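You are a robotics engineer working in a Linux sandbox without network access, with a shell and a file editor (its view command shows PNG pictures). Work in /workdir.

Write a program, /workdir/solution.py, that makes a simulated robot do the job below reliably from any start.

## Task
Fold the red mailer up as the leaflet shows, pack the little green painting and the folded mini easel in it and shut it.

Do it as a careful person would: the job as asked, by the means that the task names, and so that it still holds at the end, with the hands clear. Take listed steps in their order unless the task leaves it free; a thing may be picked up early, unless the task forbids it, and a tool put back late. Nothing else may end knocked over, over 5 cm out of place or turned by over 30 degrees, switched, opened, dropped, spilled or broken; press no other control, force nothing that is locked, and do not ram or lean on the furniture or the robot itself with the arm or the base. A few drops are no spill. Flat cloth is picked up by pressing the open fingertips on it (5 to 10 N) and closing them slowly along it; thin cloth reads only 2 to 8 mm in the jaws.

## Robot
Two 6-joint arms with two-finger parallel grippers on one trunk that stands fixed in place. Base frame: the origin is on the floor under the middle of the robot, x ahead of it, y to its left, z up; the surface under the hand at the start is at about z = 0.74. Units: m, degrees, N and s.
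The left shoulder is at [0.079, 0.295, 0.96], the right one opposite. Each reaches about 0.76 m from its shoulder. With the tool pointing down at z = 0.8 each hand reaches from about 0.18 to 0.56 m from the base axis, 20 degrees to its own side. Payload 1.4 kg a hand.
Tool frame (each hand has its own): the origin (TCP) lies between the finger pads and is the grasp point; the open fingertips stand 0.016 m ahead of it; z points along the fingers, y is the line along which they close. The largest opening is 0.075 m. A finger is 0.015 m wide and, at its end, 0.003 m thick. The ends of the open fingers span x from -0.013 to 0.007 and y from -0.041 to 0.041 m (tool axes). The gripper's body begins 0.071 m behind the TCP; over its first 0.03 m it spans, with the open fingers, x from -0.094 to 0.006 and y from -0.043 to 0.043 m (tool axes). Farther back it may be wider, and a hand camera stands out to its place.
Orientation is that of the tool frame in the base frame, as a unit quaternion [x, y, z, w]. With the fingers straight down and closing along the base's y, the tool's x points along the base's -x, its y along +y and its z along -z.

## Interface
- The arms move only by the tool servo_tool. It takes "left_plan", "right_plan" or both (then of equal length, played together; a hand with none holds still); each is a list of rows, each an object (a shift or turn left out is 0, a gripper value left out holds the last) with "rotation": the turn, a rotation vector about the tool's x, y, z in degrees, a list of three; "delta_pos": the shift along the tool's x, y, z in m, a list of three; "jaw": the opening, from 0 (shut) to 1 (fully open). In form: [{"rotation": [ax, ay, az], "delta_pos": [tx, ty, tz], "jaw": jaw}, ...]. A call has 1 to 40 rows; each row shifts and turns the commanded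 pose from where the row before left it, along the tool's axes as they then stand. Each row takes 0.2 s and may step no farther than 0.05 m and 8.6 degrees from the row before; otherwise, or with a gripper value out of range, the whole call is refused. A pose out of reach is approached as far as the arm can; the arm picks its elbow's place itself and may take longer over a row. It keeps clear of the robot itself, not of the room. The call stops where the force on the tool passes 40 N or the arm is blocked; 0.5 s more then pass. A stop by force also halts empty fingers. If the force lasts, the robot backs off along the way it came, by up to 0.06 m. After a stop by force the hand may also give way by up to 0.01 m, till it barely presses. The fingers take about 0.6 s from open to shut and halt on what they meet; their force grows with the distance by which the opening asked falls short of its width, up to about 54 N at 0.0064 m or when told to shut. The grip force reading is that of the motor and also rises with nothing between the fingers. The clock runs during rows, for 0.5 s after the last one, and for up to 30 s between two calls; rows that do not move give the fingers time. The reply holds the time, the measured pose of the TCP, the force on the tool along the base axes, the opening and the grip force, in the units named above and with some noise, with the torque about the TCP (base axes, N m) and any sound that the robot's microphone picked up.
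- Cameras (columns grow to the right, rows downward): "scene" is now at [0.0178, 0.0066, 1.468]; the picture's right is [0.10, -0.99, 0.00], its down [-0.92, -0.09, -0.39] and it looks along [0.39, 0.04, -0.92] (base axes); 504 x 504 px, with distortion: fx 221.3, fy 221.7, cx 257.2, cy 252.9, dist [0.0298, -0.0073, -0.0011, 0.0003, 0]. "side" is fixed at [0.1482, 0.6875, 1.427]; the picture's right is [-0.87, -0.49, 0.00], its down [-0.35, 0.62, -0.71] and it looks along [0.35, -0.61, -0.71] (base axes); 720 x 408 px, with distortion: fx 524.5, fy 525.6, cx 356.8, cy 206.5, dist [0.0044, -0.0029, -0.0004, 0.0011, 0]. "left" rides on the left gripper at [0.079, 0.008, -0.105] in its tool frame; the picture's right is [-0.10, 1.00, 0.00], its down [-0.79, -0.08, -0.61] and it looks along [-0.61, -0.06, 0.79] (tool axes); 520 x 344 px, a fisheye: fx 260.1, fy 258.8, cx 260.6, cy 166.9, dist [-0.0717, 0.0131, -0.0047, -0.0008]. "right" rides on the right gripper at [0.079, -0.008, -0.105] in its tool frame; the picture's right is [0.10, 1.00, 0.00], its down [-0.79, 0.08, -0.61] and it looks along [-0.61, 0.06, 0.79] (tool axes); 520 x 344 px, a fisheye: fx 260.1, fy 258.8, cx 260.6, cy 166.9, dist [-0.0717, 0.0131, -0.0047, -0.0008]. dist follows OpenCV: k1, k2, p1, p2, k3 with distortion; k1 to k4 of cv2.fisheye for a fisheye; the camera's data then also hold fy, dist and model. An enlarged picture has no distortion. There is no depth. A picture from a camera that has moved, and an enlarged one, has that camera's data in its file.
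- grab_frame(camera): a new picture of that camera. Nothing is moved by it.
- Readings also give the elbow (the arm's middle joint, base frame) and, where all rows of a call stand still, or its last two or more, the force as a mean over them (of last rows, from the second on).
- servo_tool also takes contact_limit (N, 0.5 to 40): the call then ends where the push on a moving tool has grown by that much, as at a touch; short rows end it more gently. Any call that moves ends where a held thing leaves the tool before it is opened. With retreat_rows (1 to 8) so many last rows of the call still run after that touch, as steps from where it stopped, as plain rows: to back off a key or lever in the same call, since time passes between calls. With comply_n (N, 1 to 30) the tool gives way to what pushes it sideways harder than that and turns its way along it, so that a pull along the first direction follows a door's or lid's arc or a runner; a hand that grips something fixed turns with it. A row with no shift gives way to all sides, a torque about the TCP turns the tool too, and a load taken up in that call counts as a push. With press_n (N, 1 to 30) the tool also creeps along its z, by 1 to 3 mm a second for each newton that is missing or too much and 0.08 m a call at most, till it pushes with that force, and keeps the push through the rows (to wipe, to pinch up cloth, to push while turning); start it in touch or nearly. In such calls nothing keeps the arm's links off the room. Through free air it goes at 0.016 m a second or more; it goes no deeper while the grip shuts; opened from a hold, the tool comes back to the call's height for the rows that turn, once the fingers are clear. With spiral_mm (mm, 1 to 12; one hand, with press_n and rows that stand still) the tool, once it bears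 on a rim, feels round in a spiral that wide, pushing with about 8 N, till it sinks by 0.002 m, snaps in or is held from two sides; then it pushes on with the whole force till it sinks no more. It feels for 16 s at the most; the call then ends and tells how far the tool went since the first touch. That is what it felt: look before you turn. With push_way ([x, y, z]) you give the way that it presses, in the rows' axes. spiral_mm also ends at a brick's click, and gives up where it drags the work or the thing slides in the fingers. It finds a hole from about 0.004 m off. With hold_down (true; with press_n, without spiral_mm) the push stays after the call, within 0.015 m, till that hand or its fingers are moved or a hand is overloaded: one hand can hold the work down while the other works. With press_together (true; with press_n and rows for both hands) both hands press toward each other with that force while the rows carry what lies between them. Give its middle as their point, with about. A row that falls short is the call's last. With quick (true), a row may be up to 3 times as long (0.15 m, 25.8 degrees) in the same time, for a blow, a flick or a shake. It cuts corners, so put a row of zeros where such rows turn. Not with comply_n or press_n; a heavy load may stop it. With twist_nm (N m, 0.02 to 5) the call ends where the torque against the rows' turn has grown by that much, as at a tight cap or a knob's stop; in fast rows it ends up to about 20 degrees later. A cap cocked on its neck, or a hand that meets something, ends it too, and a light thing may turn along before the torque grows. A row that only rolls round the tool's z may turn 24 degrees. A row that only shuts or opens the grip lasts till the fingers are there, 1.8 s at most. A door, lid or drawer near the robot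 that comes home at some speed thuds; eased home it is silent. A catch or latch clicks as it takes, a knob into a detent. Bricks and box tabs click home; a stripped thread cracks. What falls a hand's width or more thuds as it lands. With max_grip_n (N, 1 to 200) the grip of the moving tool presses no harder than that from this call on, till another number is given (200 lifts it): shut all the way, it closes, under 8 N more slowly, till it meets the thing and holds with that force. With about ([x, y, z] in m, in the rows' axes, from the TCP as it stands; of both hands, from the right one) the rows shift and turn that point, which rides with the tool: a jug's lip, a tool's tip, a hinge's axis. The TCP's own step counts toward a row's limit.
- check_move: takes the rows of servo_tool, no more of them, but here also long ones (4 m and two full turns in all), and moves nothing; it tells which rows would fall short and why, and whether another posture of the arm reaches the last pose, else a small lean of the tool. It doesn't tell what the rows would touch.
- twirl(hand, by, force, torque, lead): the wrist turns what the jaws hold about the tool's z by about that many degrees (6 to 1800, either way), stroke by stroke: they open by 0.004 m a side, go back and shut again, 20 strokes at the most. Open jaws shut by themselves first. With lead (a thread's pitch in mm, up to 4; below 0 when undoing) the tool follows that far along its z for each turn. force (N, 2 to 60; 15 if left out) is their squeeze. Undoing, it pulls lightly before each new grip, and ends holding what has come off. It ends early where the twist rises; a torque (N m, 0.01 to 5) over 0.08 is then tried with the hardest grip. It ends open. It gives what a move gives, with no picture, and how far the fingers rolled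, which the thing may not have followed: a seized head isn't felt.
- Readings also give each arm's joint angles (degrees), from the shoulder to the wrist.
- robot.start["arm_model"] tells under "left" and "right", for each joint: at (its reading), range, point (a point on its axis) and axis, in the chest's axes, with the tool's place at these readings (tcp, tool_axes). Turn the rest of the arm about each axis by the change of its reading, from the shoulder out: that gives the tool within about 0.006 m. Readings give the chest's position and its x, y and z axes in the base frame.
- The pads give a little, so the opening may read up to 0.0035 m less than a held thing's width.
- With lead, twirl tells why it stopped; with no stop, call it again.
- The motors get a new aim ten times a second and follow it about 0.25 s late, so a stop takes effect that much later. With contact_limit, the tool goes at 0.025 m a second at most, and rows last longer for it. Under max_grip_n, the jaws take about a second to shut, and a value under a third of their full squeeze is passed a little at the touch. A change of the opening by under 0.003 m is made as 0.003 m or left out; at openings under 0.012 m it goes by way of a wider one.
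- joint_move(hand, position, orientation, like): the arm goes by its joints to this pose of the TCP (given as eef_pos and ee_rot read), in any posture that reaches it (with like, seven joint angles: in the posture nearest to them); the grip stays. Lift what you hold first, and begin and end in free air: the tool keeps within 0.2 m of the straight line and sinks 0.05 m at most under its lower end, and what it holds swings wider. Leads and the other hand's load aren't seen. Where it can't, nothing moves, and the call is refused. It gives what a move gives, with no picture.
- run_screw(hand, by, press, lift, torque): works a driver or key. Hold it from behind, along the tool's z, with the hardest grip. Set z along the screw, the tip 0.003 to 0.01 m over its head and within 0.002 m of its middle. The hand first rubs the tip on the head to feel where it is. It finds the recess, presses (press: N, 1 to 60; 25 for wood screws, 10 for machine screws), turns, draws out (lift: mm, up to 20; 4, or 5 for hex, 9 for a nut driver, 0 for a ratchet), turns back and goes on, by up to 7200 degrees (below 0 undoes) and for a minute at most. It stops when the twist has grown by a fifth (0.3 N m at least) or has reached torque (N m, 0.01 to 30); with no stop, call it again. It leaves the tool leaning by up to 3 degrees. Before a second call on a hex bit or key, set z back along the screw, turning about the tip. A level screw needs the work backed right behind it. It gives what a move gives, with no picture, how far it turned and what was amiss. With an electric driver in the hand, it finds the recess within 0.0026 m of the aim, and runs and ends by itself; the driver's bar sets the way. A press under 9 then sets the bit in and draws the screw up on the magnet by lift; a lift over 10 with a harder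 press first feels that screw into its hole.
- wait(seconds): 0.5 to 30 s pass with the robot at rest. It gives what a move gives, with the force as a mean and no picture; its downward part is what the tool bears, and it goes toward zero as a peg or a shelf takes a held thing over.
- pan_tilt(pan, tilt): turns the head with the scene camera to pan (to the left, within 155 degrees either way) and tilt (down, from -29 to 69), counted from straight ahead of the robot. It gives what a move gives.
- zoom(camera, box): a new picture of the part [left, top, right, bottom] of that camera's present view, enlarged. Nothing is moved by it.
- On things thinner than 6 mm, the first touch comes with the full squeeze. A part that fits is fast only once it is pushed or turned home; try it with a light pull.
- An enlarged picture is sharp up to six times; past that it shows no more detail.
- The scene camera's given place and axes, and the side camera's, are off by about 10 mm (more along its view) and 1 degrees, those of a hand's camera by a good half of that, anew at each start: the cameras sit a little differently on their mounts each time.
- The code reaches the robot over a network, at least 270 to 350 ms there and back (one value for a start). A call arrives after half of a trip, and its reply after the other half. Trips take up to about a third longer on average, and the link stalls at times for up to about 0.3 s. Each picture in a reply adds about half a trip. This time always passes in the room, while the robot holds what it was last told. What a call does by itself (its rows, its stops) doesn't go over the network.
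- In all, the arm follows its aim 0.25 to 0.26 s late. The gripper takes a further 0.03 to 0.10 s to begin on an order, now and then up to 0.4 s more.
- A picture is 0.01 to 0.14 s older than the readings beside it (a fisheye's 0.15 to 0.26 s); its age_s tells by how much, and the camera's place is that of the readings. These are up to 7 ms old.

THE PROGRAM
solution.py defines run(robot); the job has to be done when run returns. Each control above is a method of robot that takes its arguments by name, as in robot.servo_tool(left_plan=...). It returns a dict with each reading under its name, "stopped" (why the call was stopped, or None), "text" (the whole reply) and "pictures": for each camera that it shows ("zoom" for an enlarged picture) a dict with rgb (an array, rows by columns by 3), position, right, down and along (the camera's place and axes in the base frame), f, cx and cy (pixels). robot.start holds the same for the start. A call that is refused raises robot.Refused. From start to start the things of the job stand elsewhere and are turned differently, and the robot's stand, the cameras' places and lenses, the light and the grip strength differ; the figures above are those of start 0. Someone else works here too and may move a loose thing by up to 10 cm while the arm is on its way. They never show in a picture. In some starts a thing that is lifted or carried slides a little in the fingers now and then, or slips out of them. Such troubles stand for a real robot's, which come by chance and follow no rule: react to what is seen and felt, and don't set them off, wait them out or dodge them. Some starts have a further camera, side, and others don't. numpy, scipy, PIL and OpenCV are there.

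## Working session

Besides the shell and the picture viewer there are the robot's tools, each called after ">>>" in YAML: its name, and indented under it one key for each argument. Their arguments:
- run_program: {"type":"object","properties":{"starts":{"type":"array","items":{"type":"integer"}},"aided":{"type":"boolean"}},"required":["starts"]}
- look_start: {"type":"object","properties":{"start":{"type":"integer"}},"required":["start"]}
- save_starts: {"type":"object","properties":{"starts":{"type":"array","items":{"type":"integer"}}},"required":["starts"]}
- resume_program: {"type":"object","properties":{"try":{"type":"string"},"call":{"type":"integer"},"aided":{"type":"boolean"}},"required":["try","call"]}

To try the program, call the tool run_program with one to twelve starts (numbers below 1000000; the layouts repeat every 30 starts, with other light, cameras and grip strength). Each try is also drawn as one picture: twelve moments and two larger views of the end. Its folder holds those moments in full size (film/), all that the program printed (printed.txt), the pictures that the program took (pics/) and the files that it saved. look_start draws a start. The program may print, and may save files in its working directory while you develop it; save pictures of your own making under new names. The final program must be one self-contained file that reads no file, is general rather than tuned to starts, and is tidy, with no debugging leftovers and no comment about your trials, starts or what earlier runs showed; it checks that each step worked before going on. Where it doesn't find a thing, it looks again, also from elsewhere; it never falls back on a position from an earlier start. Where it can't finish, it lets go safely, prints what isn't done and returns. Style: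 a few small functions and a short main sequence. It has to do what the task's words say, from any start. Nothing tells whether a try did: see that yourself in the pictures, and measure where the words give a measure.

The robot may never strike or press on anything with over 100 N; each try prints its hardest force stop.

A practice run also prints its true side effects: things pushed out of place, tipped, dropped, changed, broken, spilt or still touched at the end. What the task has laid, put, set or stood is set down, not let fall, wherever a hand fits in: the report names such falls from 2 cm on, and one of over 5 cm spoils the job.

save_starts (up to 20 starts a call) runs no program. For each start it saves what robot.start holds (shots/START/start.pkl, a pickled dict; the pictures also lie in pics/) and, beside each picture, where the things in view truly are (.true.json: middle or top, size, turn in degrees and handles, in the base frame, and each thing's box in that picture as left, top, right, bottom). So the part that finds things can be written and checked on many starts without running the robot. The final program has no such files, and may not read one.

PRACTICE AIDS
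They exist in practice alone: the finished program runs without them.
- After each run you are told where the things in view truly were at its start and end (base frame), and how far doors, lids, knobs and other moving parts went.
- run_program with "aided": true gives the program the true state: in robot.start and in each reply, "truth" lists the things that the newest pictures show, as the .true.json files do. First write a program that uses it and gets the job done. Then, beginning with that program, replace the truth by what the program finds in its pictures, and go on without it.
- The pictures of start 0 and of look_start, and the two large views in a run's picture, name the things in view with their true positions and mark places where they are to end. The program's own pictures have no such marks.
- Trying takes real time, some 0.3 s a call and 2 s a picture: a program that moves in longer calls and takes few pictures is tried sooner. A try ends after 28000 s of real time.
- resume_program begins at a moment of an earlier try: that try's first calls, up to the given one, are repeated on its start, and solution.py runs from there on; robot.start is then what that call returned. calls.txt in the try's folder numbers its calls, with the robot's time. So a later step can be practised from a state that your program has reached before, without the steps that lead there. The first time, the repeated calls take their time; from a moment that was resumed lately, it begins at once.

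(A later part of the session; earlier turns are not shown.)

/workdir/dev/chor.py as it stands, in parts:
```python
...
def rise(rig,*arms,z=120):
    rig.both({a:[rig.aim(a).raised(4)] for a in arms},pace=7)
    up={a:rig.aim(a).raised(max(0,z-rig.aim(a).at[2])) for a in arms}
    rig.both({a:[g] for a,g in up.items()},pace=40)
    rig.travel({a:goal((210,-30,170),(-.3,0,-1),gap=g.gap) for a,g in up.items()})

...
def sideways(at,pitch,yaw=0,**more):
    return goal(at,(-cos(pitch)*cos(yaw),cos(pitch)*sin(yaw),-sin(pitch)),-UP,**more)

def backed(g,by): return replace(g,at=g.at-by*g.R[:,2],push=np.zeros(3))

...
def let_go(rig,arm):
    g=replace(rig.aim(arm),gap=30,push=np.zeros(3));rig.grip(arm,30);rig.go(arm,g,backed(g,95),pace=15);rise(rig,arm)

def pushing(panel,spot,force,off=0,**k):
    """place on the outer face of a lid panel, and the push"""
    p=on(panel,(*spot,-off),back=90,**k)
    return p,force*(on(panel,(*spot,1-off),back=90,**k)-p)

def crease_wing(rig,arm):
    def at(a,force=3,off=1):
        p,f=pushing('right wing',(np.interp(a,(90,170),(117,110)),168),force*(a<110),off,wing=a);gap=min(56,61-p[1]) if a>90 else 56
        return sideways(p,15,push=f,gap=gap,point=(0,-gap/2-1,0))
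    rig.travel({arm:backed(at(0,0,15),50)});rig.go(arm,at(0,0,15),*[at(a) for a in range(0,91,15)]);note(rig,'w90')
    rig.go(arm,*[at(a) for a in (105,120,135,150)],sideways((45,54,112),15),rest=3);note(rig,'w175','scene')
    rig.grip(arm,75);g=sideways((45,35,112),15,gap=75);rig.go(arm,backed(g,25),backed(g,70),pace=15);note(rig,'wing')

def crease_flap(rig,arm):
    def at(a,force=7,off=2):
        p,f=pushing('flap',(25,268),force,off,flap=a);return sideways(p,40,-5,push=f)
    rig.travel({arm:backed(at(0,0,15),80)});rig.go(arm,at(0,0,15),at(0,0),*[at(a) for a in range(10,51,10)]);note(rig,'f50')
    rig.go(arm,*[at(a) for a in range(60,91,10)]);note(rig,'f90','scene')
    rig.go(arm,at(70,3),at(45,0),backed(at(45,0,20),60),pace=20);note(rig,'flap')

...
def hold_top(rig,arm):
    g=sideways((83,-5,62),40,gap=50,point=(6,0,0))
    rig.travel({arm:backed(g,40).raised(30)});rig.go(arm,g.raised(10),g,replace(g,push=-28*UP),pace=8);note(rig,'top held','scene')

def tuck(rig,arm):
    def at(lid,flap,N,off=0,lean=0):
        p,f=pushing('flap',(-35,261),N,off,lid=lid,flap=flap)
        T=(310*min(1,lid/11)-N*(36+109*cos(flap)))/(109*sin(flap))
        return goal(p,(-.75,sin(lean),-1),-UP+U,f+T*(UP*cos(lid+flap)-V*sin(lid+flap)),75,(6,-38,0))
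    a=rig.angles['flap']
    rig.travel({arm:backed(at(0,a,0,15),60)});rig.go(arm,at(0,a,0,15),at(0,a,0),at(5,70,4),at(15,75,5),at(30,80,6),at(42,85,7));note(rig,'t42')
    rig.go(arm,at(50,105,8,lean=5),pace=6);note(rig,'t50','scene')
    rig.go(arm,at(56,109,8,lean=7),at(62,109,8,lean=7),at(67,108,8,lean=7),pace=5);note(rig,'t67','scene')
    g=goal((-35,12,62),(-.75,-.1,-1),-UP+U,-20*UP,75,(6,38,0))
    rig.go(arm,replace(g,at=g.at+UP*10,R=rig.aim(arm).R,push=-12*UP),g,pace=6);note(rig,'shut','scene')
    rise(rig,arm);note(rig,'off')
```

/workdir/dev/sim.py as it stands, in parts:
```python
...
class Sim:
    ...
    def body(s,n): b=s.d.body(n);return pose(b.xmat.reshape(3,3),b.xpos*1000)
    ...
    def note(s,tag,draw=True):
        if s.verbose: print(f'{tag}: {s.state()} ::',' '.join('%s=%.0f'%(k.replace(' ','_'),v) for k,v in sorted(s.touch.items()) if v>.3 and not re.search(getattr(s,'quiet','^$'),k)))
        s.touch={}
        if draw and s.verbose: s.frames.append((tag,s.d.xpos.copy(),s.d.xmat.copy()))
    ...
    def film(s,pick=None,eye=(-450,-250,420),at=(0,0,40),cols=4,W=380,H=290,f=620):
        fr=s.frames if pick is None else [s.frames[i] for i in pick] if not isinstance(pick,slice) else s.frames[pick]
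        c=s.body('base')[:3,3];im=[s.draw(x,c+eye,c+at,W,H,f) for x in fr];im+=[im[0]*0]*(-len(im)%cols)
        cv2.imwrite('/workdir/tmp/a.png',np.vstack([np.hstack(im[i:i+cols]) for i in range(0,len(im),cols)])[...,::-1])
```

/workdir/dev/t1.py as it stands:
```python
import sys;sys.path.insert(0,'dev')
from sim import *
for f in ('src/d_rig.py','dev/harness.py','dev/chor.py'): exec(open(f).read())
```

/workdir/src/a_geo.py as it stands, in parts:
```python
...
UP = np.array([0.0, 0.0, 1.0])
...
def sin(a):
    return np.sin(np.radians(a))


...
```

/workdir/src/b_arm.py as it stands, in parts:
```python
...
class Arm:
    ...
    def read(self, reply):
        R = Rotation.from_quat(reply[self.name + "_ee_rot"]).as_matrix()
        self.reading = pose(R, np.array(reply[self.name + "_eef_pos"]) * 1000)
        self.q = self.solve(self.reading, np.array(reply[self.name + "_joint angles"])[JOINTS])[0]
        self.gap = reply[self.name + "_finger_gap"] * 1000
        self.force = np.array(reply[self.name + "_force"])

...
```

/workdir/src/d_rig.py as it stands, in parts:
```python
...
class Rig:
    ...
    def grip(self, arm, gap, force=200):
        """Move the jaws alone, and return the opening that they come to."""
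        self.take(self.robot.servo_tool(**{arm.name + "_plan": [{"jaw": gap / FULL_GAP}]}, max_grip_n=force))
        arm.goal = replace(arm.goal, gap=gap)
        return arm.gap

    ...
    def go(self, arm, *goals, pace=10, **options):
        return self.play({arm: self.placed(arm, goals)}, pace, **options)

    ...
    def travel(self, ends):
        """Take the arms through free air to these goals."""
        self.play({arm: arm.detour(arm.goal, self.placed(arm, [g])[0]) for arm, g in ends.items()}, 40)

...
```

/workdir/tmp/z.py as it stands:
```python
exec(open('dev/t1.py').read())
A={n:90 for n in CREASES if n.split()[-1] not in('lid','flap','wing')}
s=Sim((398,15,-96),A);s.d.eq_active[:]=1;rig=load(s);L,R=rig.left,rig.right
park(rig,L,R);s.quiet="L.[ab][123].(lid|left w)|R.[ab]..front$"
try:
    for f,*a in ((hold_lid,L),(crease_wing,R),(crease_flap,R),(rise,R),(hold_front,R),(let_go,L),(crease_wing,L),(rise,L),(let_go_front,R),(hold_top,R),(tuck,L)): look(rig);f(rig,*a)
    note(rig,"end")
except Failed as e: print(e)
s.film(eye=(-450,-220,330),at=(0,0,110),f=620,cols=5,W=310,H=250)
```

View /workdir/tmp/a.png

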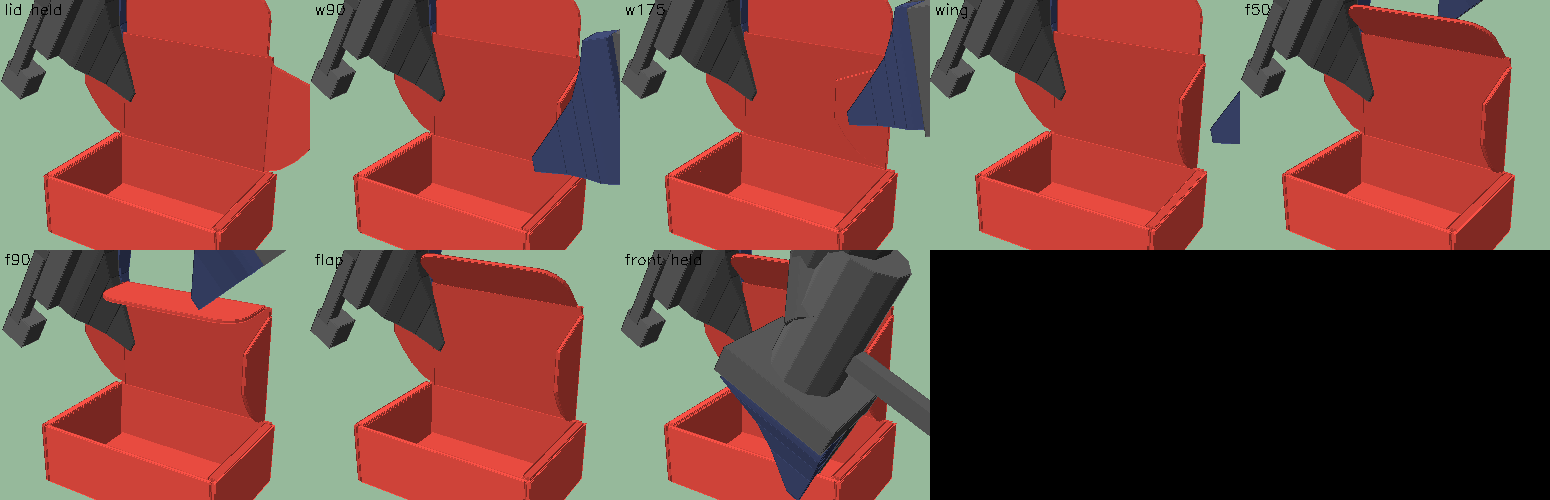

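```bash
cd /workdir; python3 - <<'E'
s=open('dev/chor.py').read()
i=s.index('def crease_wing');j=s.index('def crease_flap')
s=s[:i]+'''def crease_wing(rig,arm):
    def at(a,force=3,off=1):
        p,f=pushing('right wing',(np.interp(a,(90,170),(116,106)),172),force*(a<130),off,wing=a);gap=min(56,66-p[1]) if a>90 else 56
        return sideways(p,30,push=f,gap=gap,point=(0,gap/2+1,0))
    rig.travel({arm:backed(at(0,0,18),35)});rig.go(arm,at(0,0,18),*[at(a) for a in range(0,91,15)]);note(rig,'w90')
    g=sideways((52,54,115),30)
    rig.go(arm,*[at(a) for a in (105,120,135,150)],g,replace(g,push=-8*UP),rest=2);note(rig,'w175','scene')

def let_go_wing(rig,arm):
    g=sideways((52,54,115),30,gap=20)
    rig.grip(arm,20);rig.go(arm,g,sideways((60,30,115),30,gap=75),sideways((100,30,125),30,gap=75),pace=12);note(rig,'wing')

'''+s[j:]
s=s.replace("rig.go(arm,g,backed(g,95),pace=15);rise(rig,arm)","rig.go(arm,g,backed(g,90),pace=15)")
open('dev/chor.py','w').write(s)
s=open('tmp/z.py').read()
s=s.replace("((hold_lid,L),(crease_wing,R),(crease_flap,R),(rise,R),(hold_front,R),(let_go,L),(crease_wing,L),(rise,L),(let_go_front,R),(hold_top,R),(tuck,L))","((hold_lid,L),(crease_wing,R),(let_go,L),(crease_wing,L),(let_go_wing,R),(crease_flap,R),(rise,R),(hold_top,R),(let_go_wing,L),(tuck,L))")
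open('tmp/z.py','w').write(s)
E
time ./pz | tail -24
```

```text
lid held: box 398 15 -0 y-96 t0 :: L.a0|left_wing=9 L.a0|lid=18 L.b0|left_wing=5 L.b0|lid=15
w90: box 398 15 0 y-96 t0 rw=91 :: L.a0|left_wing=26 L.a0|lid=17 L.b0|left_wing=6 L.b0|lid=42 R.a0|right_wing=3
w175: box 397 16 -0 y-97 t0 back=88 lid=2 rw=178 :: L.a0|left_wing=25 L.a0|lid=23 L.b0|left_wing=6 L.b0|lid=42 R.a0|right_wing=54 R.b0|lid=40 R.b0|right_wing=6 R.b1|flap=1 R.b1|lid=13 R.b1|right_wing=3
w90: box 397 16 -0 y-96 t0 rw=178 lw=92 :: L.a0|left_wing=19 L.a0|lid=14 L.b0|left_wing=4 L.b0|lid=38 R.a0|right_wing=58 R.b0|lid=53 R.b0|right_wing=5 R.b1|flap=1 R.b1|lid=12 R.b1|right_wing=3
w175: box 398 16 -0 y-96 t0 rw=178 lw=178 :: L.a0|left_wing=5 L.a0|lid=43 L.a1|flap=2 L.b0|left_wing=54 R.a0|right_wing=58 R.a1|right_wing=2 R.b0|lid=58 R.b0|right_wing=4 R.b1|flap=0 R.b1|lid=9 R.b1|right_wing=2
wing: box 399 14 -0 y-95 t0 rw=97 lw=178 :: L.a0|left_wing=7 L.a0|lid=59 L.a1|flap=2 L.b0|left_wing=63 R.a0|right_wing=55 R.b0|lid=44 R.b0|right_wing=3 R.b1|lid=6 R.b1|right_wing=1
f50: box 396 17 -0 y-99 t0 back=92 rw=97 lw=177 :: L.a0|left_wing=8 L.a0|lid=55 L.b0|left_wing=56 L.b2|flap=13 R.a0|flap=18
f90: box 395 17 -0 y-99 t0 back=92 rw=97 lw=177 :: L.a0|left_wing=7 L.a0|lid=36 L.b0|left_wing=47 L.b2|flap=14 R.a0|flap=18 R.a1|flap=31
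flap: box 396 11 0 y-96 t0 rw=97 lw=178 :: L.a0|left_wing=20 L.a0|lid=56 L.a1|flap=0 L.b0|left_wing=58 L.b2|flap=23 R.a0|flap=18 R.a1|flap=31
top held: box 396 11 -0 y-96 t0 rw=97 rt=100 ri=80 lw=178 :: L.a0|lid=55 L.b0|left_wing=54 R.a0|right_top=16 R.b0|right_top=15
wing: box 396 11 1 y-96 t0 rw=97 rt=100 ri=80 lw=97 :: L.a0|lid=54 L.a1|flap=0 L.a2|flap=1 L.b0|left_wing=54 R.a0|right_top=17 R.b0|right_top=23 R.b2|right_wing=0
t42: box 396 11 -0 y-96 t0 flap=24 rw=97 rt=100 ri=80 lw=97 :: L.a0|flap=21 L.a1|flap=14 L.a2|flap=7 R.a0|right_top=38 R.b0|right_top=27 R.b3|flap=34
t50: box 395 12 -0 y-96 t0 back=92 lid=51 flap=9 rw=96 rt=100 ri=80 lw=97 :: L.a0|flap=20 L.a0|lid=13 L.a1|flap=14 L.a2|flap=8 L.a3|flap=18 R.a0|right_top=43 R.b0|right_top=48 R.b0|right_wing=17 R.b3|flap=40 R.b3|lid=6
t67: box 395 12 -0 y-96 t0 back=92 lid=58 flap=9 rw=96 rt=100 ri=80 lw=97 :: L.a0|lid=19 R.a0|right_top=15 R.b0|right_top=36 R.b0|right_wing=28
shut: box 442 7 35 y-110 t39 back=82 lid=96 rw=94 rt=74 ri=106 lw=93 lt=73 li=106 :: L.a0|lid=64 L.b1|flap=104 L.b2|flap=13 L.cam|left_outer=18 L.plate|flap=13 R.a0|right_outer=36 R.a0|right_top=36 R.b0|right_top=111 R.b0|right_wi
off: box 447 157 -0 y-84 t0 back=92 lid=50 flap=9 rw=97 lw=97 :: L.a0|flap=1 L.a0|lid=20 L.b0|flap=1 L.b1|flap=49 L.cam|left_outer=16 L.plate|flap=19 R.a0|right_outer=2 R.b0|right_top=51
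end: box 447 157 -0 y-84 t0 back=92 lid=50 flap=9 rw=97 lw=97 :: 
real	0m12.900s
user	0m12.822s
sys	0m0.119s
```

View /workdir/tmp/a.png

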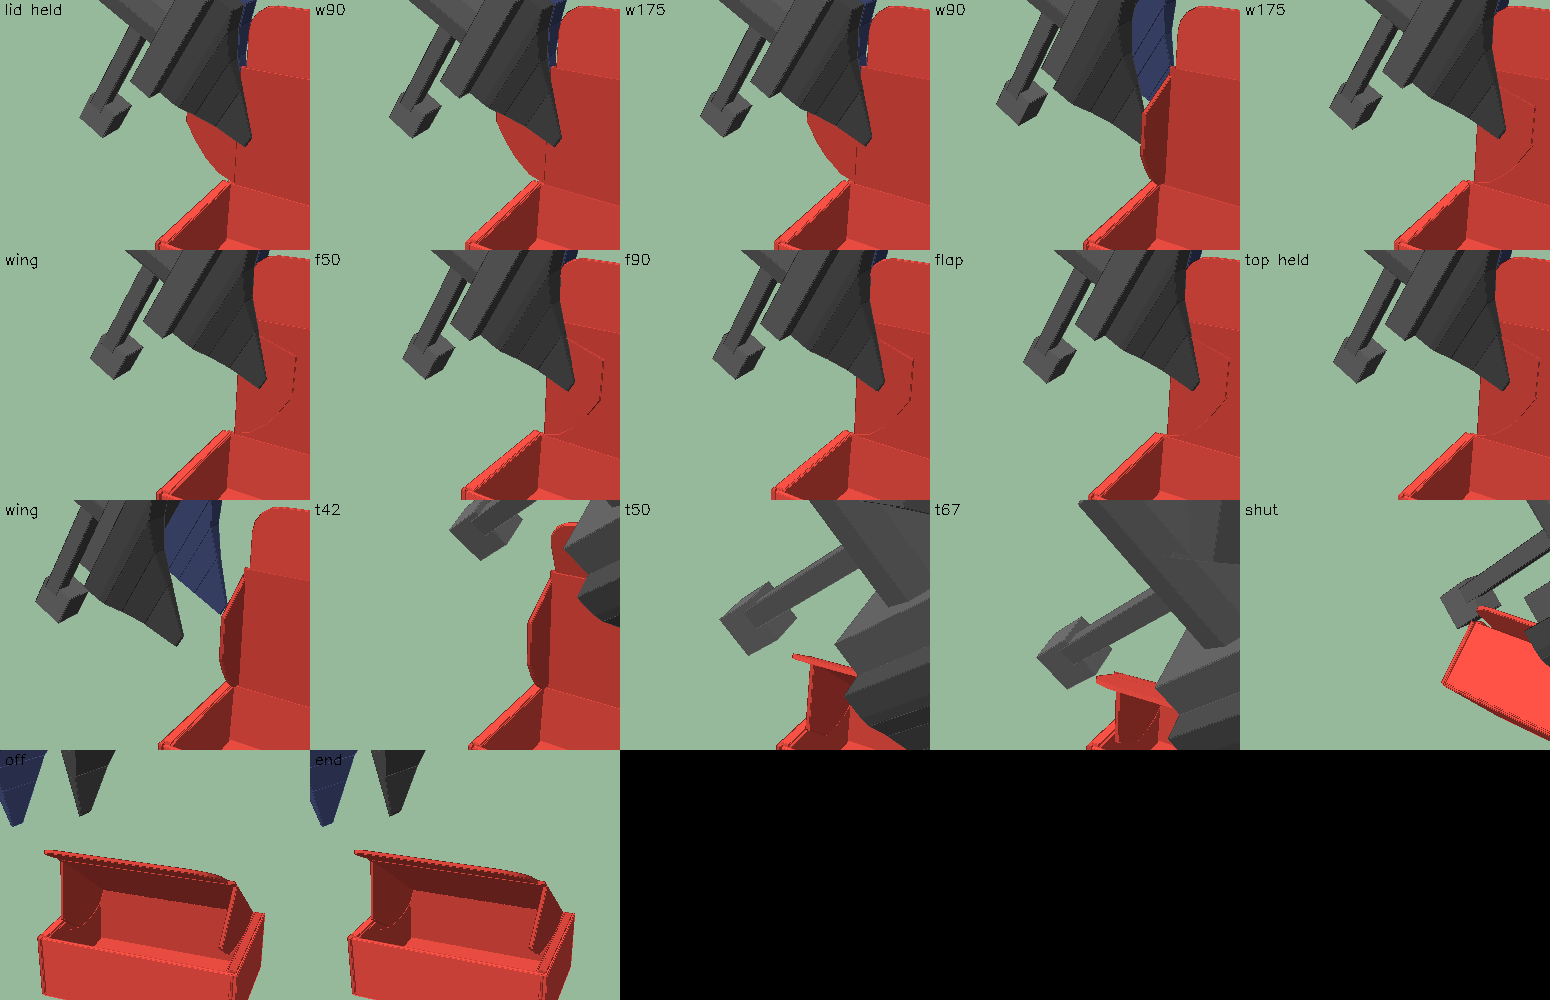

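```bash
cd /workdir; python3 - <<'E'
s=open('dev/chor.py').read()
i=s.index('def crease_wing');j=s.index('def crease_flap')
t=s[i:j].replace('(52,54,115),30','(56,54,102),25').replace('(60,30,115),30','(64,30,105),25').replace('(100,30,125),30','(100,30,120),28').replace('sideways(p,30','sideways(p,26').replace(',172)',',167)')
s=s[:i]+t+s[j:]
s=s.replace("g=sideways((83,-5,62),40,gap=50,point=(6,0,0))","g=sideways((85,-12,62),28,gap=50,point=(6,0,0))")
open('dev/chor.py','w').write(s)
s=open('dev/sim.py').read()
s=s.replace("c=s.body('base')[:3,3];im=","c=fr[0][1][s.m.body('base').id]*1000;im=")
open('dev/sim.py','w').write(s)
E
sed -i 's/s.film(eye=(-450,-220,330),at=(0,0,110),f=620/s.film(slice(5,None),eye=(-330,380,230),at=(0,0,110),f=520/' tmp/z.py
time ./pz | tail -12
```

```text
wing: box 399 15 -0 y-96 t0 rw=97 lw=178 :: L.a0|lid=59 L.b0|left_wing=58 R.a0|right_wing=49 R.a1|right_wing=6 R.b0|lid=54
f50: box 399 15 -0 y-97 t0 flap=44 rw=97 lw=178 :: L.a0|lid=58 L.b0|left_wing=56 R.a0|flap=11
f90: box 399 15 -0 y-97 t0 lid=3 flap=90 rw=97 lw=178 :: L.a0|lid=58 L.b0|left_wing=56 L.b1|flap=2 R.a0|flap=9 R.b0|flap=4
flap: box 399 15 -0 y-97 t0 flap=46 rw=97 lw=178 :: L.a0|lid=56 L.b0|left_wing=58 L.b1|flap=2 R.a0|flap=4 R.b0|flap=4
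top held: box 399 15 -0 y-97 t0 flap=46 rw=97 rt=100 ri=80 lw=178 :: L.a0|lid=56 L.b0|left_wing=55 R.a0|right_top=16 R.b0|right_top=14
wing: box 399 15 0 y-97 t0 flap=46 rw=97 rt=100 ri=80 lw=97 :: L.a0|left_wing=10 L.a0|lid=48 L.b0|left_wing=55 R.a0|right_top=27 R.b0|right_top=26
t42: box 399 15 -0 y-97 t0 back=92 lid=42 flap=86 rw=97 rt=100 ri=80 lw=97 :: L.a0|flap=8 R.a0|right_top=16 R.b0|right_top=14
t50: box 399 15 -0 y-97 t0 back=87 lid=56 flap=101 rw=97 rt=100 ri=80 lw=97 :: L.a0|flap=9 R.a0|right_top=16 R.b0|right_top=12
t67: box 400 15 -0 y-98 t0 back=87 lid=73 flap=102 rw=97 rt=99 ri=81 lw=97 :: L.a0|flap=9 R.a0|right_top=19 R.b0|right_top=17
shut: box 553 -30 -0 y-131 t0 front=83 back=83 lid=82 flap=90 rw=96 rt=77 ri=103 lw=96 lt=76 li=103 :: L.a0|flap=49 L.a0|front=39 L.a1|flap=12 R.a0|right_top=39 R.b0|right_top=38 R.b0|right_wing=12
off: box 578 -22 -0 y-109 t0 back=92 lid=44 flap=54 rw=97 lw=97 :: L.a0|flap=17 L.a0|front=12
end: box 578 -22 -0 y-109 t0 back=92 lid=44 flap=54 rw=97 lw=97 :: 
real	0m13.113s
user	0m13.051s
sys	0m0.082s
```

View /workdir/tmp/a.png

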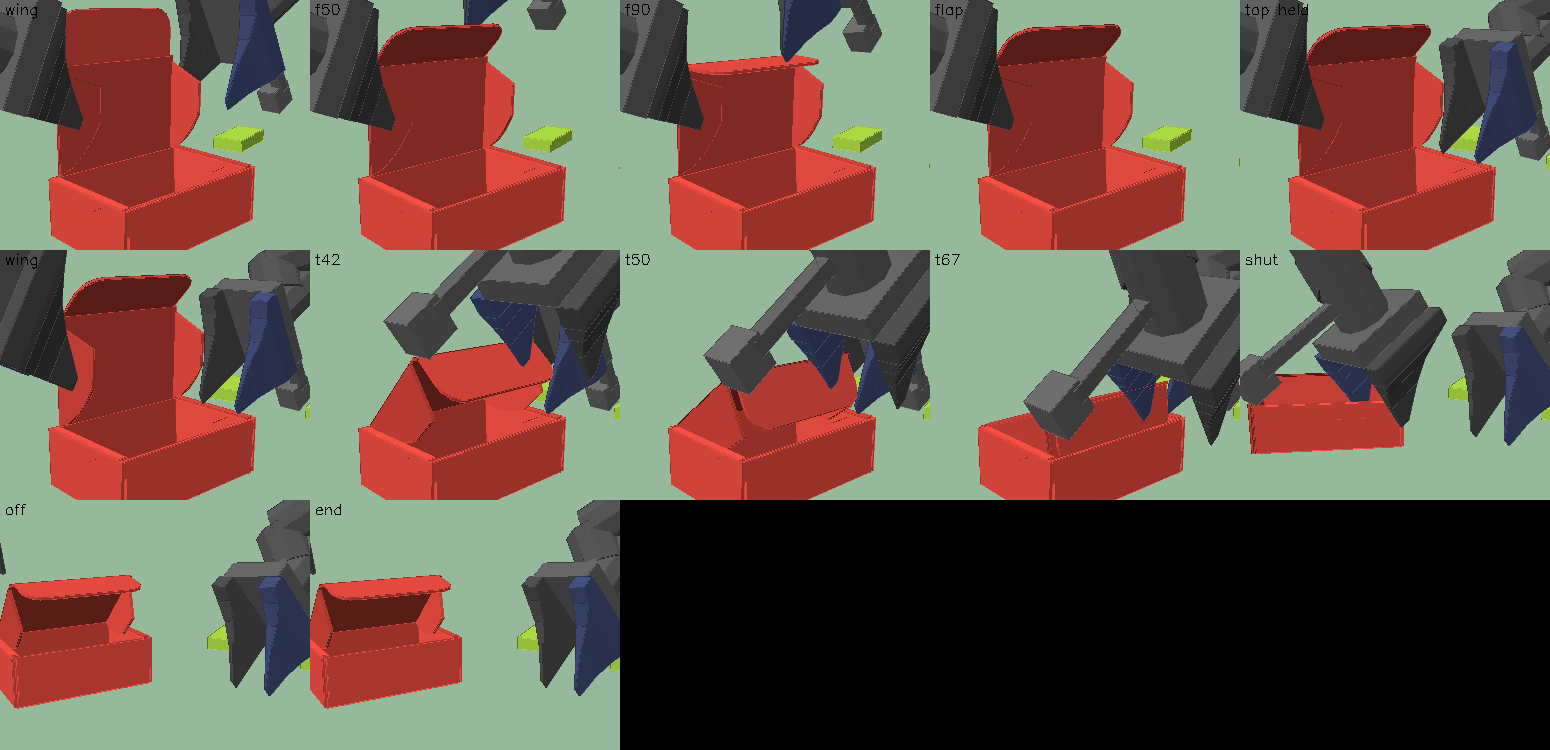

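```bash
cd /workdir; sed -i 's/75,(6,-38,0))/75,(6,+38,0))/; s/-20\*UP,75,(6,38,0))/-20*UP,75,(6,-38,0))/' dev/chor.py
time ./pz | tail -6
```

```text
f50: box 399 15 -0 y-97 t0 flap=44 rw=97 lw=178 :: L.a0|lid=58 L.b0|left_wing=56 R.a0|flap=11
f90: box 399 15 -0 y-97 t0 lid=3 flap=90 rw=97 lw=178 :: L.a0|lid=58 L.b0|left_wing=56 L.b1|flap=2 R.a0|flap=9 R.b0|flap=4
flap: box 399 15 -0 y-97 t0 flap=46 rw=97 lw=178 :: L.a0|lid=56 L.b0|left_wing=58 L.b1|flap=2 R.a0|flap=4 R.b0|flap=4
top held: box 399 15 -0 y-97 t0 flap=46 rw=97 rt=100 ri=80 lw=178 :: L.a0|lid=56 L.b0|left_wing=55 R.a0|right_top=16 R.b0|right_top=14
wing: box 399 15 0 y-97 t0 flap=46 rw=97 rt=100 ri=80 lw=97 :: L.a0|left_wing=10 L.a0|lid=48 L.b0|left_wing=55 R.a0|right_top=27 R.b0|right_top=26
the left hand cannot reach [478.   1. 998.]
real	0m8.528s
user	0m8.486s
sys	0m0.084s
```

View /workdir/tmp/a.png

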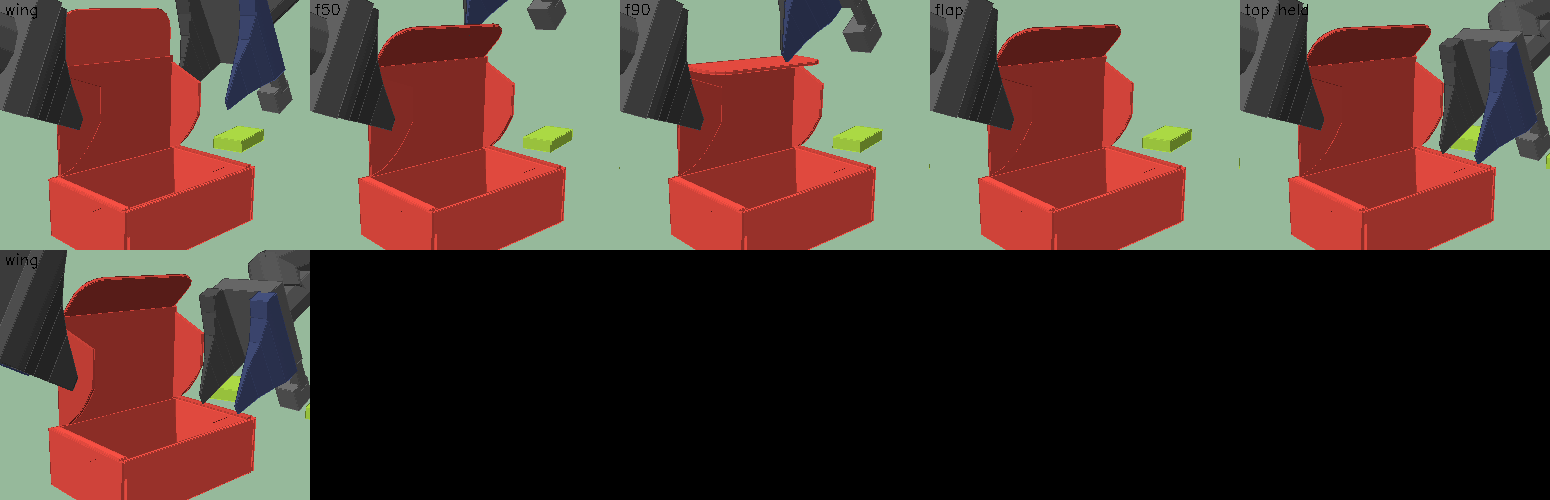

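```bash
cd /workdir; python3 - <<'E'
s=open('dev/chor.py').read()
s=s.replace("75,(6,+38,0))","gap,(6,gap/2+1,0))").replace("/(109*sin(flap))\n","/(109*sin(flap));gap=np.interp(lid,(10,42),(14,75))\n").replace("backed(at(0,a,0,15),60)","replace(at(0,a,0,25),at=at(0,a,0,25).at+130*U)")
s=s.replace("rig.go(arm,at(0,a,0,15),at(0,a,0),at(5","rig.go(arm,at(0,a,0,25),pace=30);rig.go(arm,at(0,a,0),at(5")
open('dev/chor.py','w').write(s)
E
time ./pz | tail -6
```

```text
t42: box 399 15 -0 y-97 t0 back=92 lid=42 flap=82 rw=97 rt=100 ri=80 lw=97 :: L.a0|flap=15 L.b0|flap=7 R.a0|right_top=15 R.b0|right_top=15
t50: box 399 15 -0 y-97 t0 back=88 lid=55 flap=95 rw=97 rt=100 ri=80 lw=97 :: L.b0|flap=8 R.a0|right_top=14 R.b0|right_top=15
t67: box 399 15 -0 y-97 t0 back=86 lid=70 flap=99 rw=97 rt=97 ri=83 lw=97 :: L.a0|lid=24 L.b0|flap=10 R.a0|right_top=16 R.b0|right_top=15
shut: box 399 15 -0 y-97 t0 front=87 lid=92 flap=86 rw=95 rt=99 ri=81 lw=95 :: L.a0|lid=24 L.b0|flap=10 L.b0|front=4 R.a0|right_top=14 R.b0|right_top=19
off: box 399 15 2 y-97 t1 front=87 back=92 lid=91 flap=88 rw=96 rt=100 ri=80 lw=96 :: L.a0|lid=22 R.a0|right_top=12 R.b0|right_top=17
end: box 399 15 2 y-97 t1 front=87 back=92 lid=91 flap=88 rw=96 rt=100 ri=80 lw=96 :: 
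real	0m11.985s
user	0m11.941s
sys	0m0.108s
```

View /workdir/tmp/a.png

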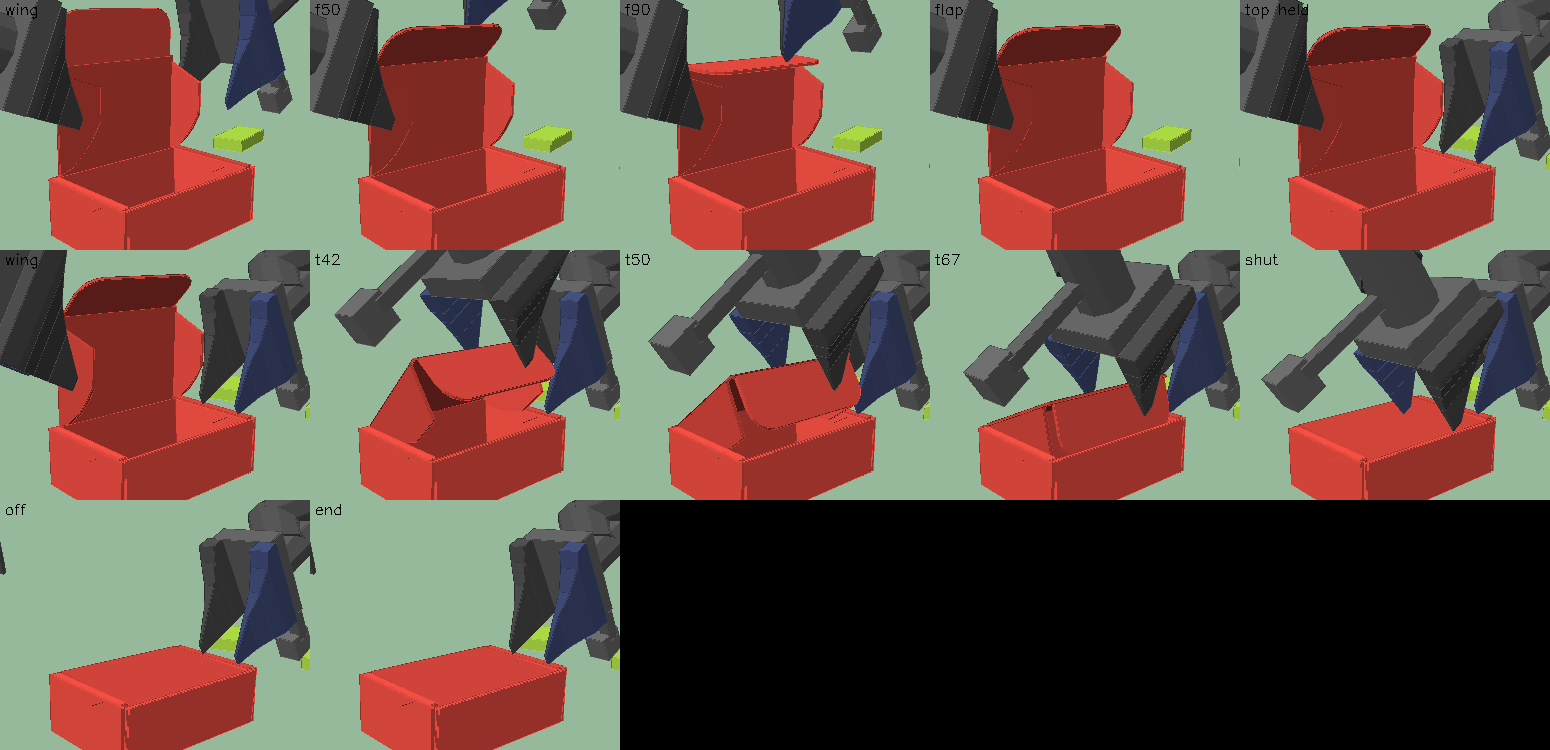

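```bash
cd /workdir; ./st "(hold_lid,L),(crease_wing,R),(let_go,L),(crease_wing,L),(let_go_wing,R),(crease_flap,R),(rise,R),(hold_top,R),(let_go_wing,L),(tuck,L),(rise,R)"
```

```text
(no output)
```

>>> resume_program:
  try: "047_start14"
  call: 246
  aided: true

```text
start 14: the program ran to its end; ended at 640 s after 73 calls; force stops 0; side effects: mailer flap is still touched; picture: runs/049_start14/film.png
truly, at the start (base frame, m): red mailer middle [0.397, 0.016, 0.741], turned -98.0 degrees; little green painting middle [0.405, -0.271, 0.748], turned 179.0 degrees; red mailer inside top [0.401, 0.016, 0.743], turned -98.0 degrees; folded mini easel middle [0.51, -0.235, 0.749], turned -61.0 degrees; drain hopper middle [0.335, 0.54, 0.765], turned -90.0 degrees; red mailer right inner wall middle [0.37, -0.165, 0.741], turned to 0.0 degrees (shut 90.0, open 0.0); catch beaker middle [0.335, 0.315, 0.775], turned -90.0 degrees; red mailer right wall top middle [0.375, -0.133, 0.741], turned to 0.0 degrees (shut 90.0, open 0.0); thumb nut middle [0.431, 0.315, 0.757], turned -90.0 degrees; red mailer right outer wall middle [0.38, -0.1, 0.741], turned to -0.0 degrees (shut 90.0, open 0.0); thumb nut middle [0.483, 0.315, 0.757], turned -90.0 degrees; spacer tube middle [0.529, 0.315, 0.787], turned -90.0 degrees; red mailer right back ear middle [0.465, -0.104, 0.741], turned to 0.0 degrees (shut 90.0, open 0.0); red mailer right front ear middle [0.297, -0.08, 0.741], turned to -0.0 degrees (shut 90.0, open 0.0); peg board middle [0.505, 0.315, 0.753], turned -90.0 degrees; spacer tube middle [0.579, 0.315, 0.787], turned -90.0 degrees
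truly, at the end (base frame, m): red mailer middle [0.393, 0.222, 0.742], turned -13.0 degrees; little green painting middle [0.405, -0.271, 0.748], turned 179.0 degrees; red mailer inside top [0.394, 0.226, 0.743], turned -13.0 degrees; folded mini easel middle [0.51, -0.235, 0.749], turned -61.0 degrees; red mailer tuck flap middle [0.393, 0.221, 0.913], turned to 54.3 degrees (shut 90.0, open 0.0); red mailer lid middle [0.402, 0.261, 0.853], turned to 16.8 degrees (shut 90.0, open 0.0); red mailer right lid wing middle [0.468, 0.225, 0.848], turned to 103.1 degrees (shut 90.0, open 0.0); red mailer left lid wing middle [0.327, 0.258, 0.848], turned to 103.2 degrees (shut 90.0, open 0.0); red mailer right wall top middle [0.476, 0.203, 0.8], turned to 90.8 degrees (shut 90.0, open 0.0); red mailer left wall top middle [0.31, 0.242, 0.8], turned to 92.0 degrees (shut 90.0, open 0.0); red mailer back wall middle [0.406, 0.277, 0.771], turned to 90.4 degrees (shut 90.0, open 0.0); red mailer front wall middle [0.38, 0.167, 0.771], turned to 89.7 degrees (shut 90.0, open 0.0); red mailer right inner wall middle [0.472, 0.204, 0.771], turned to 88.6 degrees (shut 90.0, open 0.0); red mailer left inner wall middle [0.314, 0.241, 0.771], turned to 87.3 degrees (shut 90.0, open 0.0); red mailer right outer wall middle [0.479, 0.202, 0.771], turned to 89.5 degrees (shut 90.0, open 0.0); red mailer right back ear middle [0.483, 0.234, 0.77], turned to 89.5 degrees (shut 90.0, open 0.0)
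truly, parts that move: red mailer right inner wall turns from 90 (shut) to 0 (open) degrees: 0 at the start, 0 to 88.6 on the way, 88.6 at the end; red mailer right wall top turns from 90 (shut) to 0 (open) degrees: 0 at the start, 0 to 91.5 on the way, 90.8 at the end; red mailer right outer wall turns from 90 (shut) to 0 (open) degrees: -0 at the start, -0 to 90.4 on the way, 89.5 at the end; red mailer right back ear turns from 90 (shut) to 0 (open) degrees: 0 at the start, 0 to 90.6 on the way, 89.5 at the end; red mailer right front ear turns from 90 (shut) to 0 (open) degrees: -0 at the start, -0 to 90.1 on the way, 89.5 at the end; red mailer left lid wing turns from 90 (shut) to 0 (open) degrees: -1.3 at the start, -1.3 to 172 on the way, 103.2 at the end; red mailer right lid wing turns from 90 (shut) to 0 (open) degrees: 0.1 at the start, 0.1 to 172 on the way, 103.1 at the end; red mailer left wall top turns from 90 (shut) to 0 (open) degrees: 92.7 at the start, 92 to 92.7 on the way, 92 at the end
-1 -1 y-1 t2 | back=90 lid=2 rbe=90 rw=172 ro=90 rt=92 ri=88 lo=90 lt=93 li=87 | R[1 0 4] f[ 6  1 12] g5.2 L[ 1  2 -3] f[ 0  0 10] g2.2
SAVED crease_wing 532.2
SAVED let_go 539.1
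w90 | box 1 -2 y2 t0 | back=90 rbe=90 rw=172 ro=90 rt=92 ri=88 lw=83 lo=90 lt=93 li=87 | R[-1 -2  4] f[ 3  0 10] g5.3 L[ 1 -1 -2] f[ 3  2 -2] g56.3
w175 | box -0 1 y1 t3 | back=90 lid=5 rbe=90 rw=172 ro=90 rt=92 ri=88 lw=172 lo=90 lt=93 li=87 | R[-1  1  3] f[ 3  0 10] g5.1 L[2 1 4] f[ 9 -1 16] g4.2
SAVED crease_wing 553.3
wing | box 5 2 y0 t2 | back=90 lid=4 rbe=90 rw=104 ro=90 rt=91 ri=88 lw=172 lo=90 lt=93 li=87 | R[2 4 1] f[ 0 -1 -2] g75.0 L[-1  1  4] f[ 4 -1 12] g4.1
SAVED let_go_wing 560.7
f50 | box 1 -1 y-1 t0 | front=90 back=90 lid=4 flap=48 rw=104 rt=91 ri=88 lfe=90 lw=172 lo=90 lt=93 li=87 | R[ 3 -1 -4] f[0 4 4] g0.0 L[-2 -2  4] f[ 3 -4 11] g4.1
f90 | box 1 -1 y-1 t2 | back=90 lid=5 flap=101 rw=104 ro=90 rt=91 ri=88 lfe=90 lw=172 lo=90 lt=93 li=87 | R[ 7 -5 -9] f[1 0 3] g0.0 L[-3 -1  4] f[ 3 -1  9] g4.1
flap | box 1 -1 y-1 t1 | front=90 back=90 lid=4 flap=52 rbe=90 rw=104 rt=91 lfe=90 lw=172 lo=90 lt=93 li=87 | R[0 4 0] f[ 0 -2 -1] g0.0 L[-3  0  4] f[ 2 -1 11] g4.1
SAVED crease_flap 576.7
SAVED rise 586.5
top held | box 0 0 y0 t0 | lid=2 flap=52 rfe=90 rbe=90 rw=103 ro=90 rt=91 ri=88 lw=172 lo=90 lt=92 li=87 | R[ 6 -6 -8] f[ 4 -3 22] g50.0 L[-4 -1  4] f[ 1 -1  8] g4.1
SAVED hold_top 598.5
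wing | box 0 0 y0 t0 | front=90 rfe=90 rbe=90 rw=103 ro=90 rt=91 ri=88 lw=104 lo=90 lt=92 li=87 | R[ 5 -7 -8] f[ 4 -3 23] g50.0 L[-1  5  2] f[-1 -3  1] g74.6
SAVED let_go_wing 605.6
t42 | box 0 0 y0 t0 | front=90 back=91 lid=12 flap=52 rfe=90 rbe=90 rw=103 ro=90 rt=91 ri=88 lw=103 lt=92 | R[ 5 -7 -8] f[ 3 -2 22] g50.0 L[ 7 10  4] f[-2  0  1] g74.9
t50 | box 0 0 y0 t0 | front=90 back=91 lid=12 flap=75 rfe=90 rbe=90 rw=103 ro=90 rt=91 ri=88 lw=103 lt=92 | R[ 5 -7 -8] f[ 2 -1 22] g50.2 L[ 6 15  8] f[0 0 3] g74.8
t67 | box -0 1 y0 t0 | front=90 back=87 lid=7 flap=105 rfe=90 rbe=91 rw=103 ro=90 rt=91 ri=88 lw=103 lt=92 | R[ 5 -7 -8] f[ 3 -2 22] g50.2 L[ 2 53 32] f[ 8 -3 19] g75.0
shut | box 2 33 y-18 t8 | front=90 back=88 lid=40 flap=76 rfe=90 rbe=90 rw=103 ro=90 rt=91 ri=88 lw=103 lt=92 | R[  6   2 -10] f[ 0 -1 18] g50.2 L[ 4 42 14] f[14 -8 34] g75.0
off | box -210 -30 y83 t0 | front=90 back=90 lid=17 flap=54 rbe=90 rw=103 ro=90 rt=91 ri=88 lw=103 lt=92 li=87 | R[ 35 -18 -43] f[0 1 1] g50.0 L[  4   3 -11] f[ 0 -1  0] g74.9
SAVED tuck 636.2
FAILED the right hand cannot reach [496.  68. 867.]
```

```bash
cd /workdir; ./last 9 3 480 >/dev/null; head -5 runs/049_start14/printed.txt; ./sv 049
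```

```text
lid held | box 1 1 y0 t0 | front=89 back=89 rbe=90 rt=92 lfe=90 lo=90 lt=93 li=87 | R[3 1 3] f[-1  0  0] g19.6 L[ 1  1 -3] f[ 0 -1 10] g2.2
SAVED hold_lid 514.4
w90 | box -1 -2 y-1 t0 | back=90 rbe=90 rw=85 ro=90 rt=92 ri=88 lw=2 lo=90 lt=93 li=87 | R[ 2 -3 -1] f[ 3 -1  0] g57.2 L[ 1  0 -3] f[ 1 -1  9] g2.3
w175 | box -1 -1 y-1 t2 | back=90 lid=2 rbe=90 rw=172 ro=90 rt=92 ri=88 lo=90 lt=93 li=87 | R[1 0 4] f[ 6  1 12] g5.2 L[ 1  2 -3] f[ 0  0 10] g2.2
SAVED crease_wing 532.2
/workdir/runs/049_start14
hold_lid:253 crease_wing:260 let_go:264 crease_wing:271 let_go_wing:276 crease_flap:285 rise:290 hold_top:295 let_go_wing:300 tuck:316 
```

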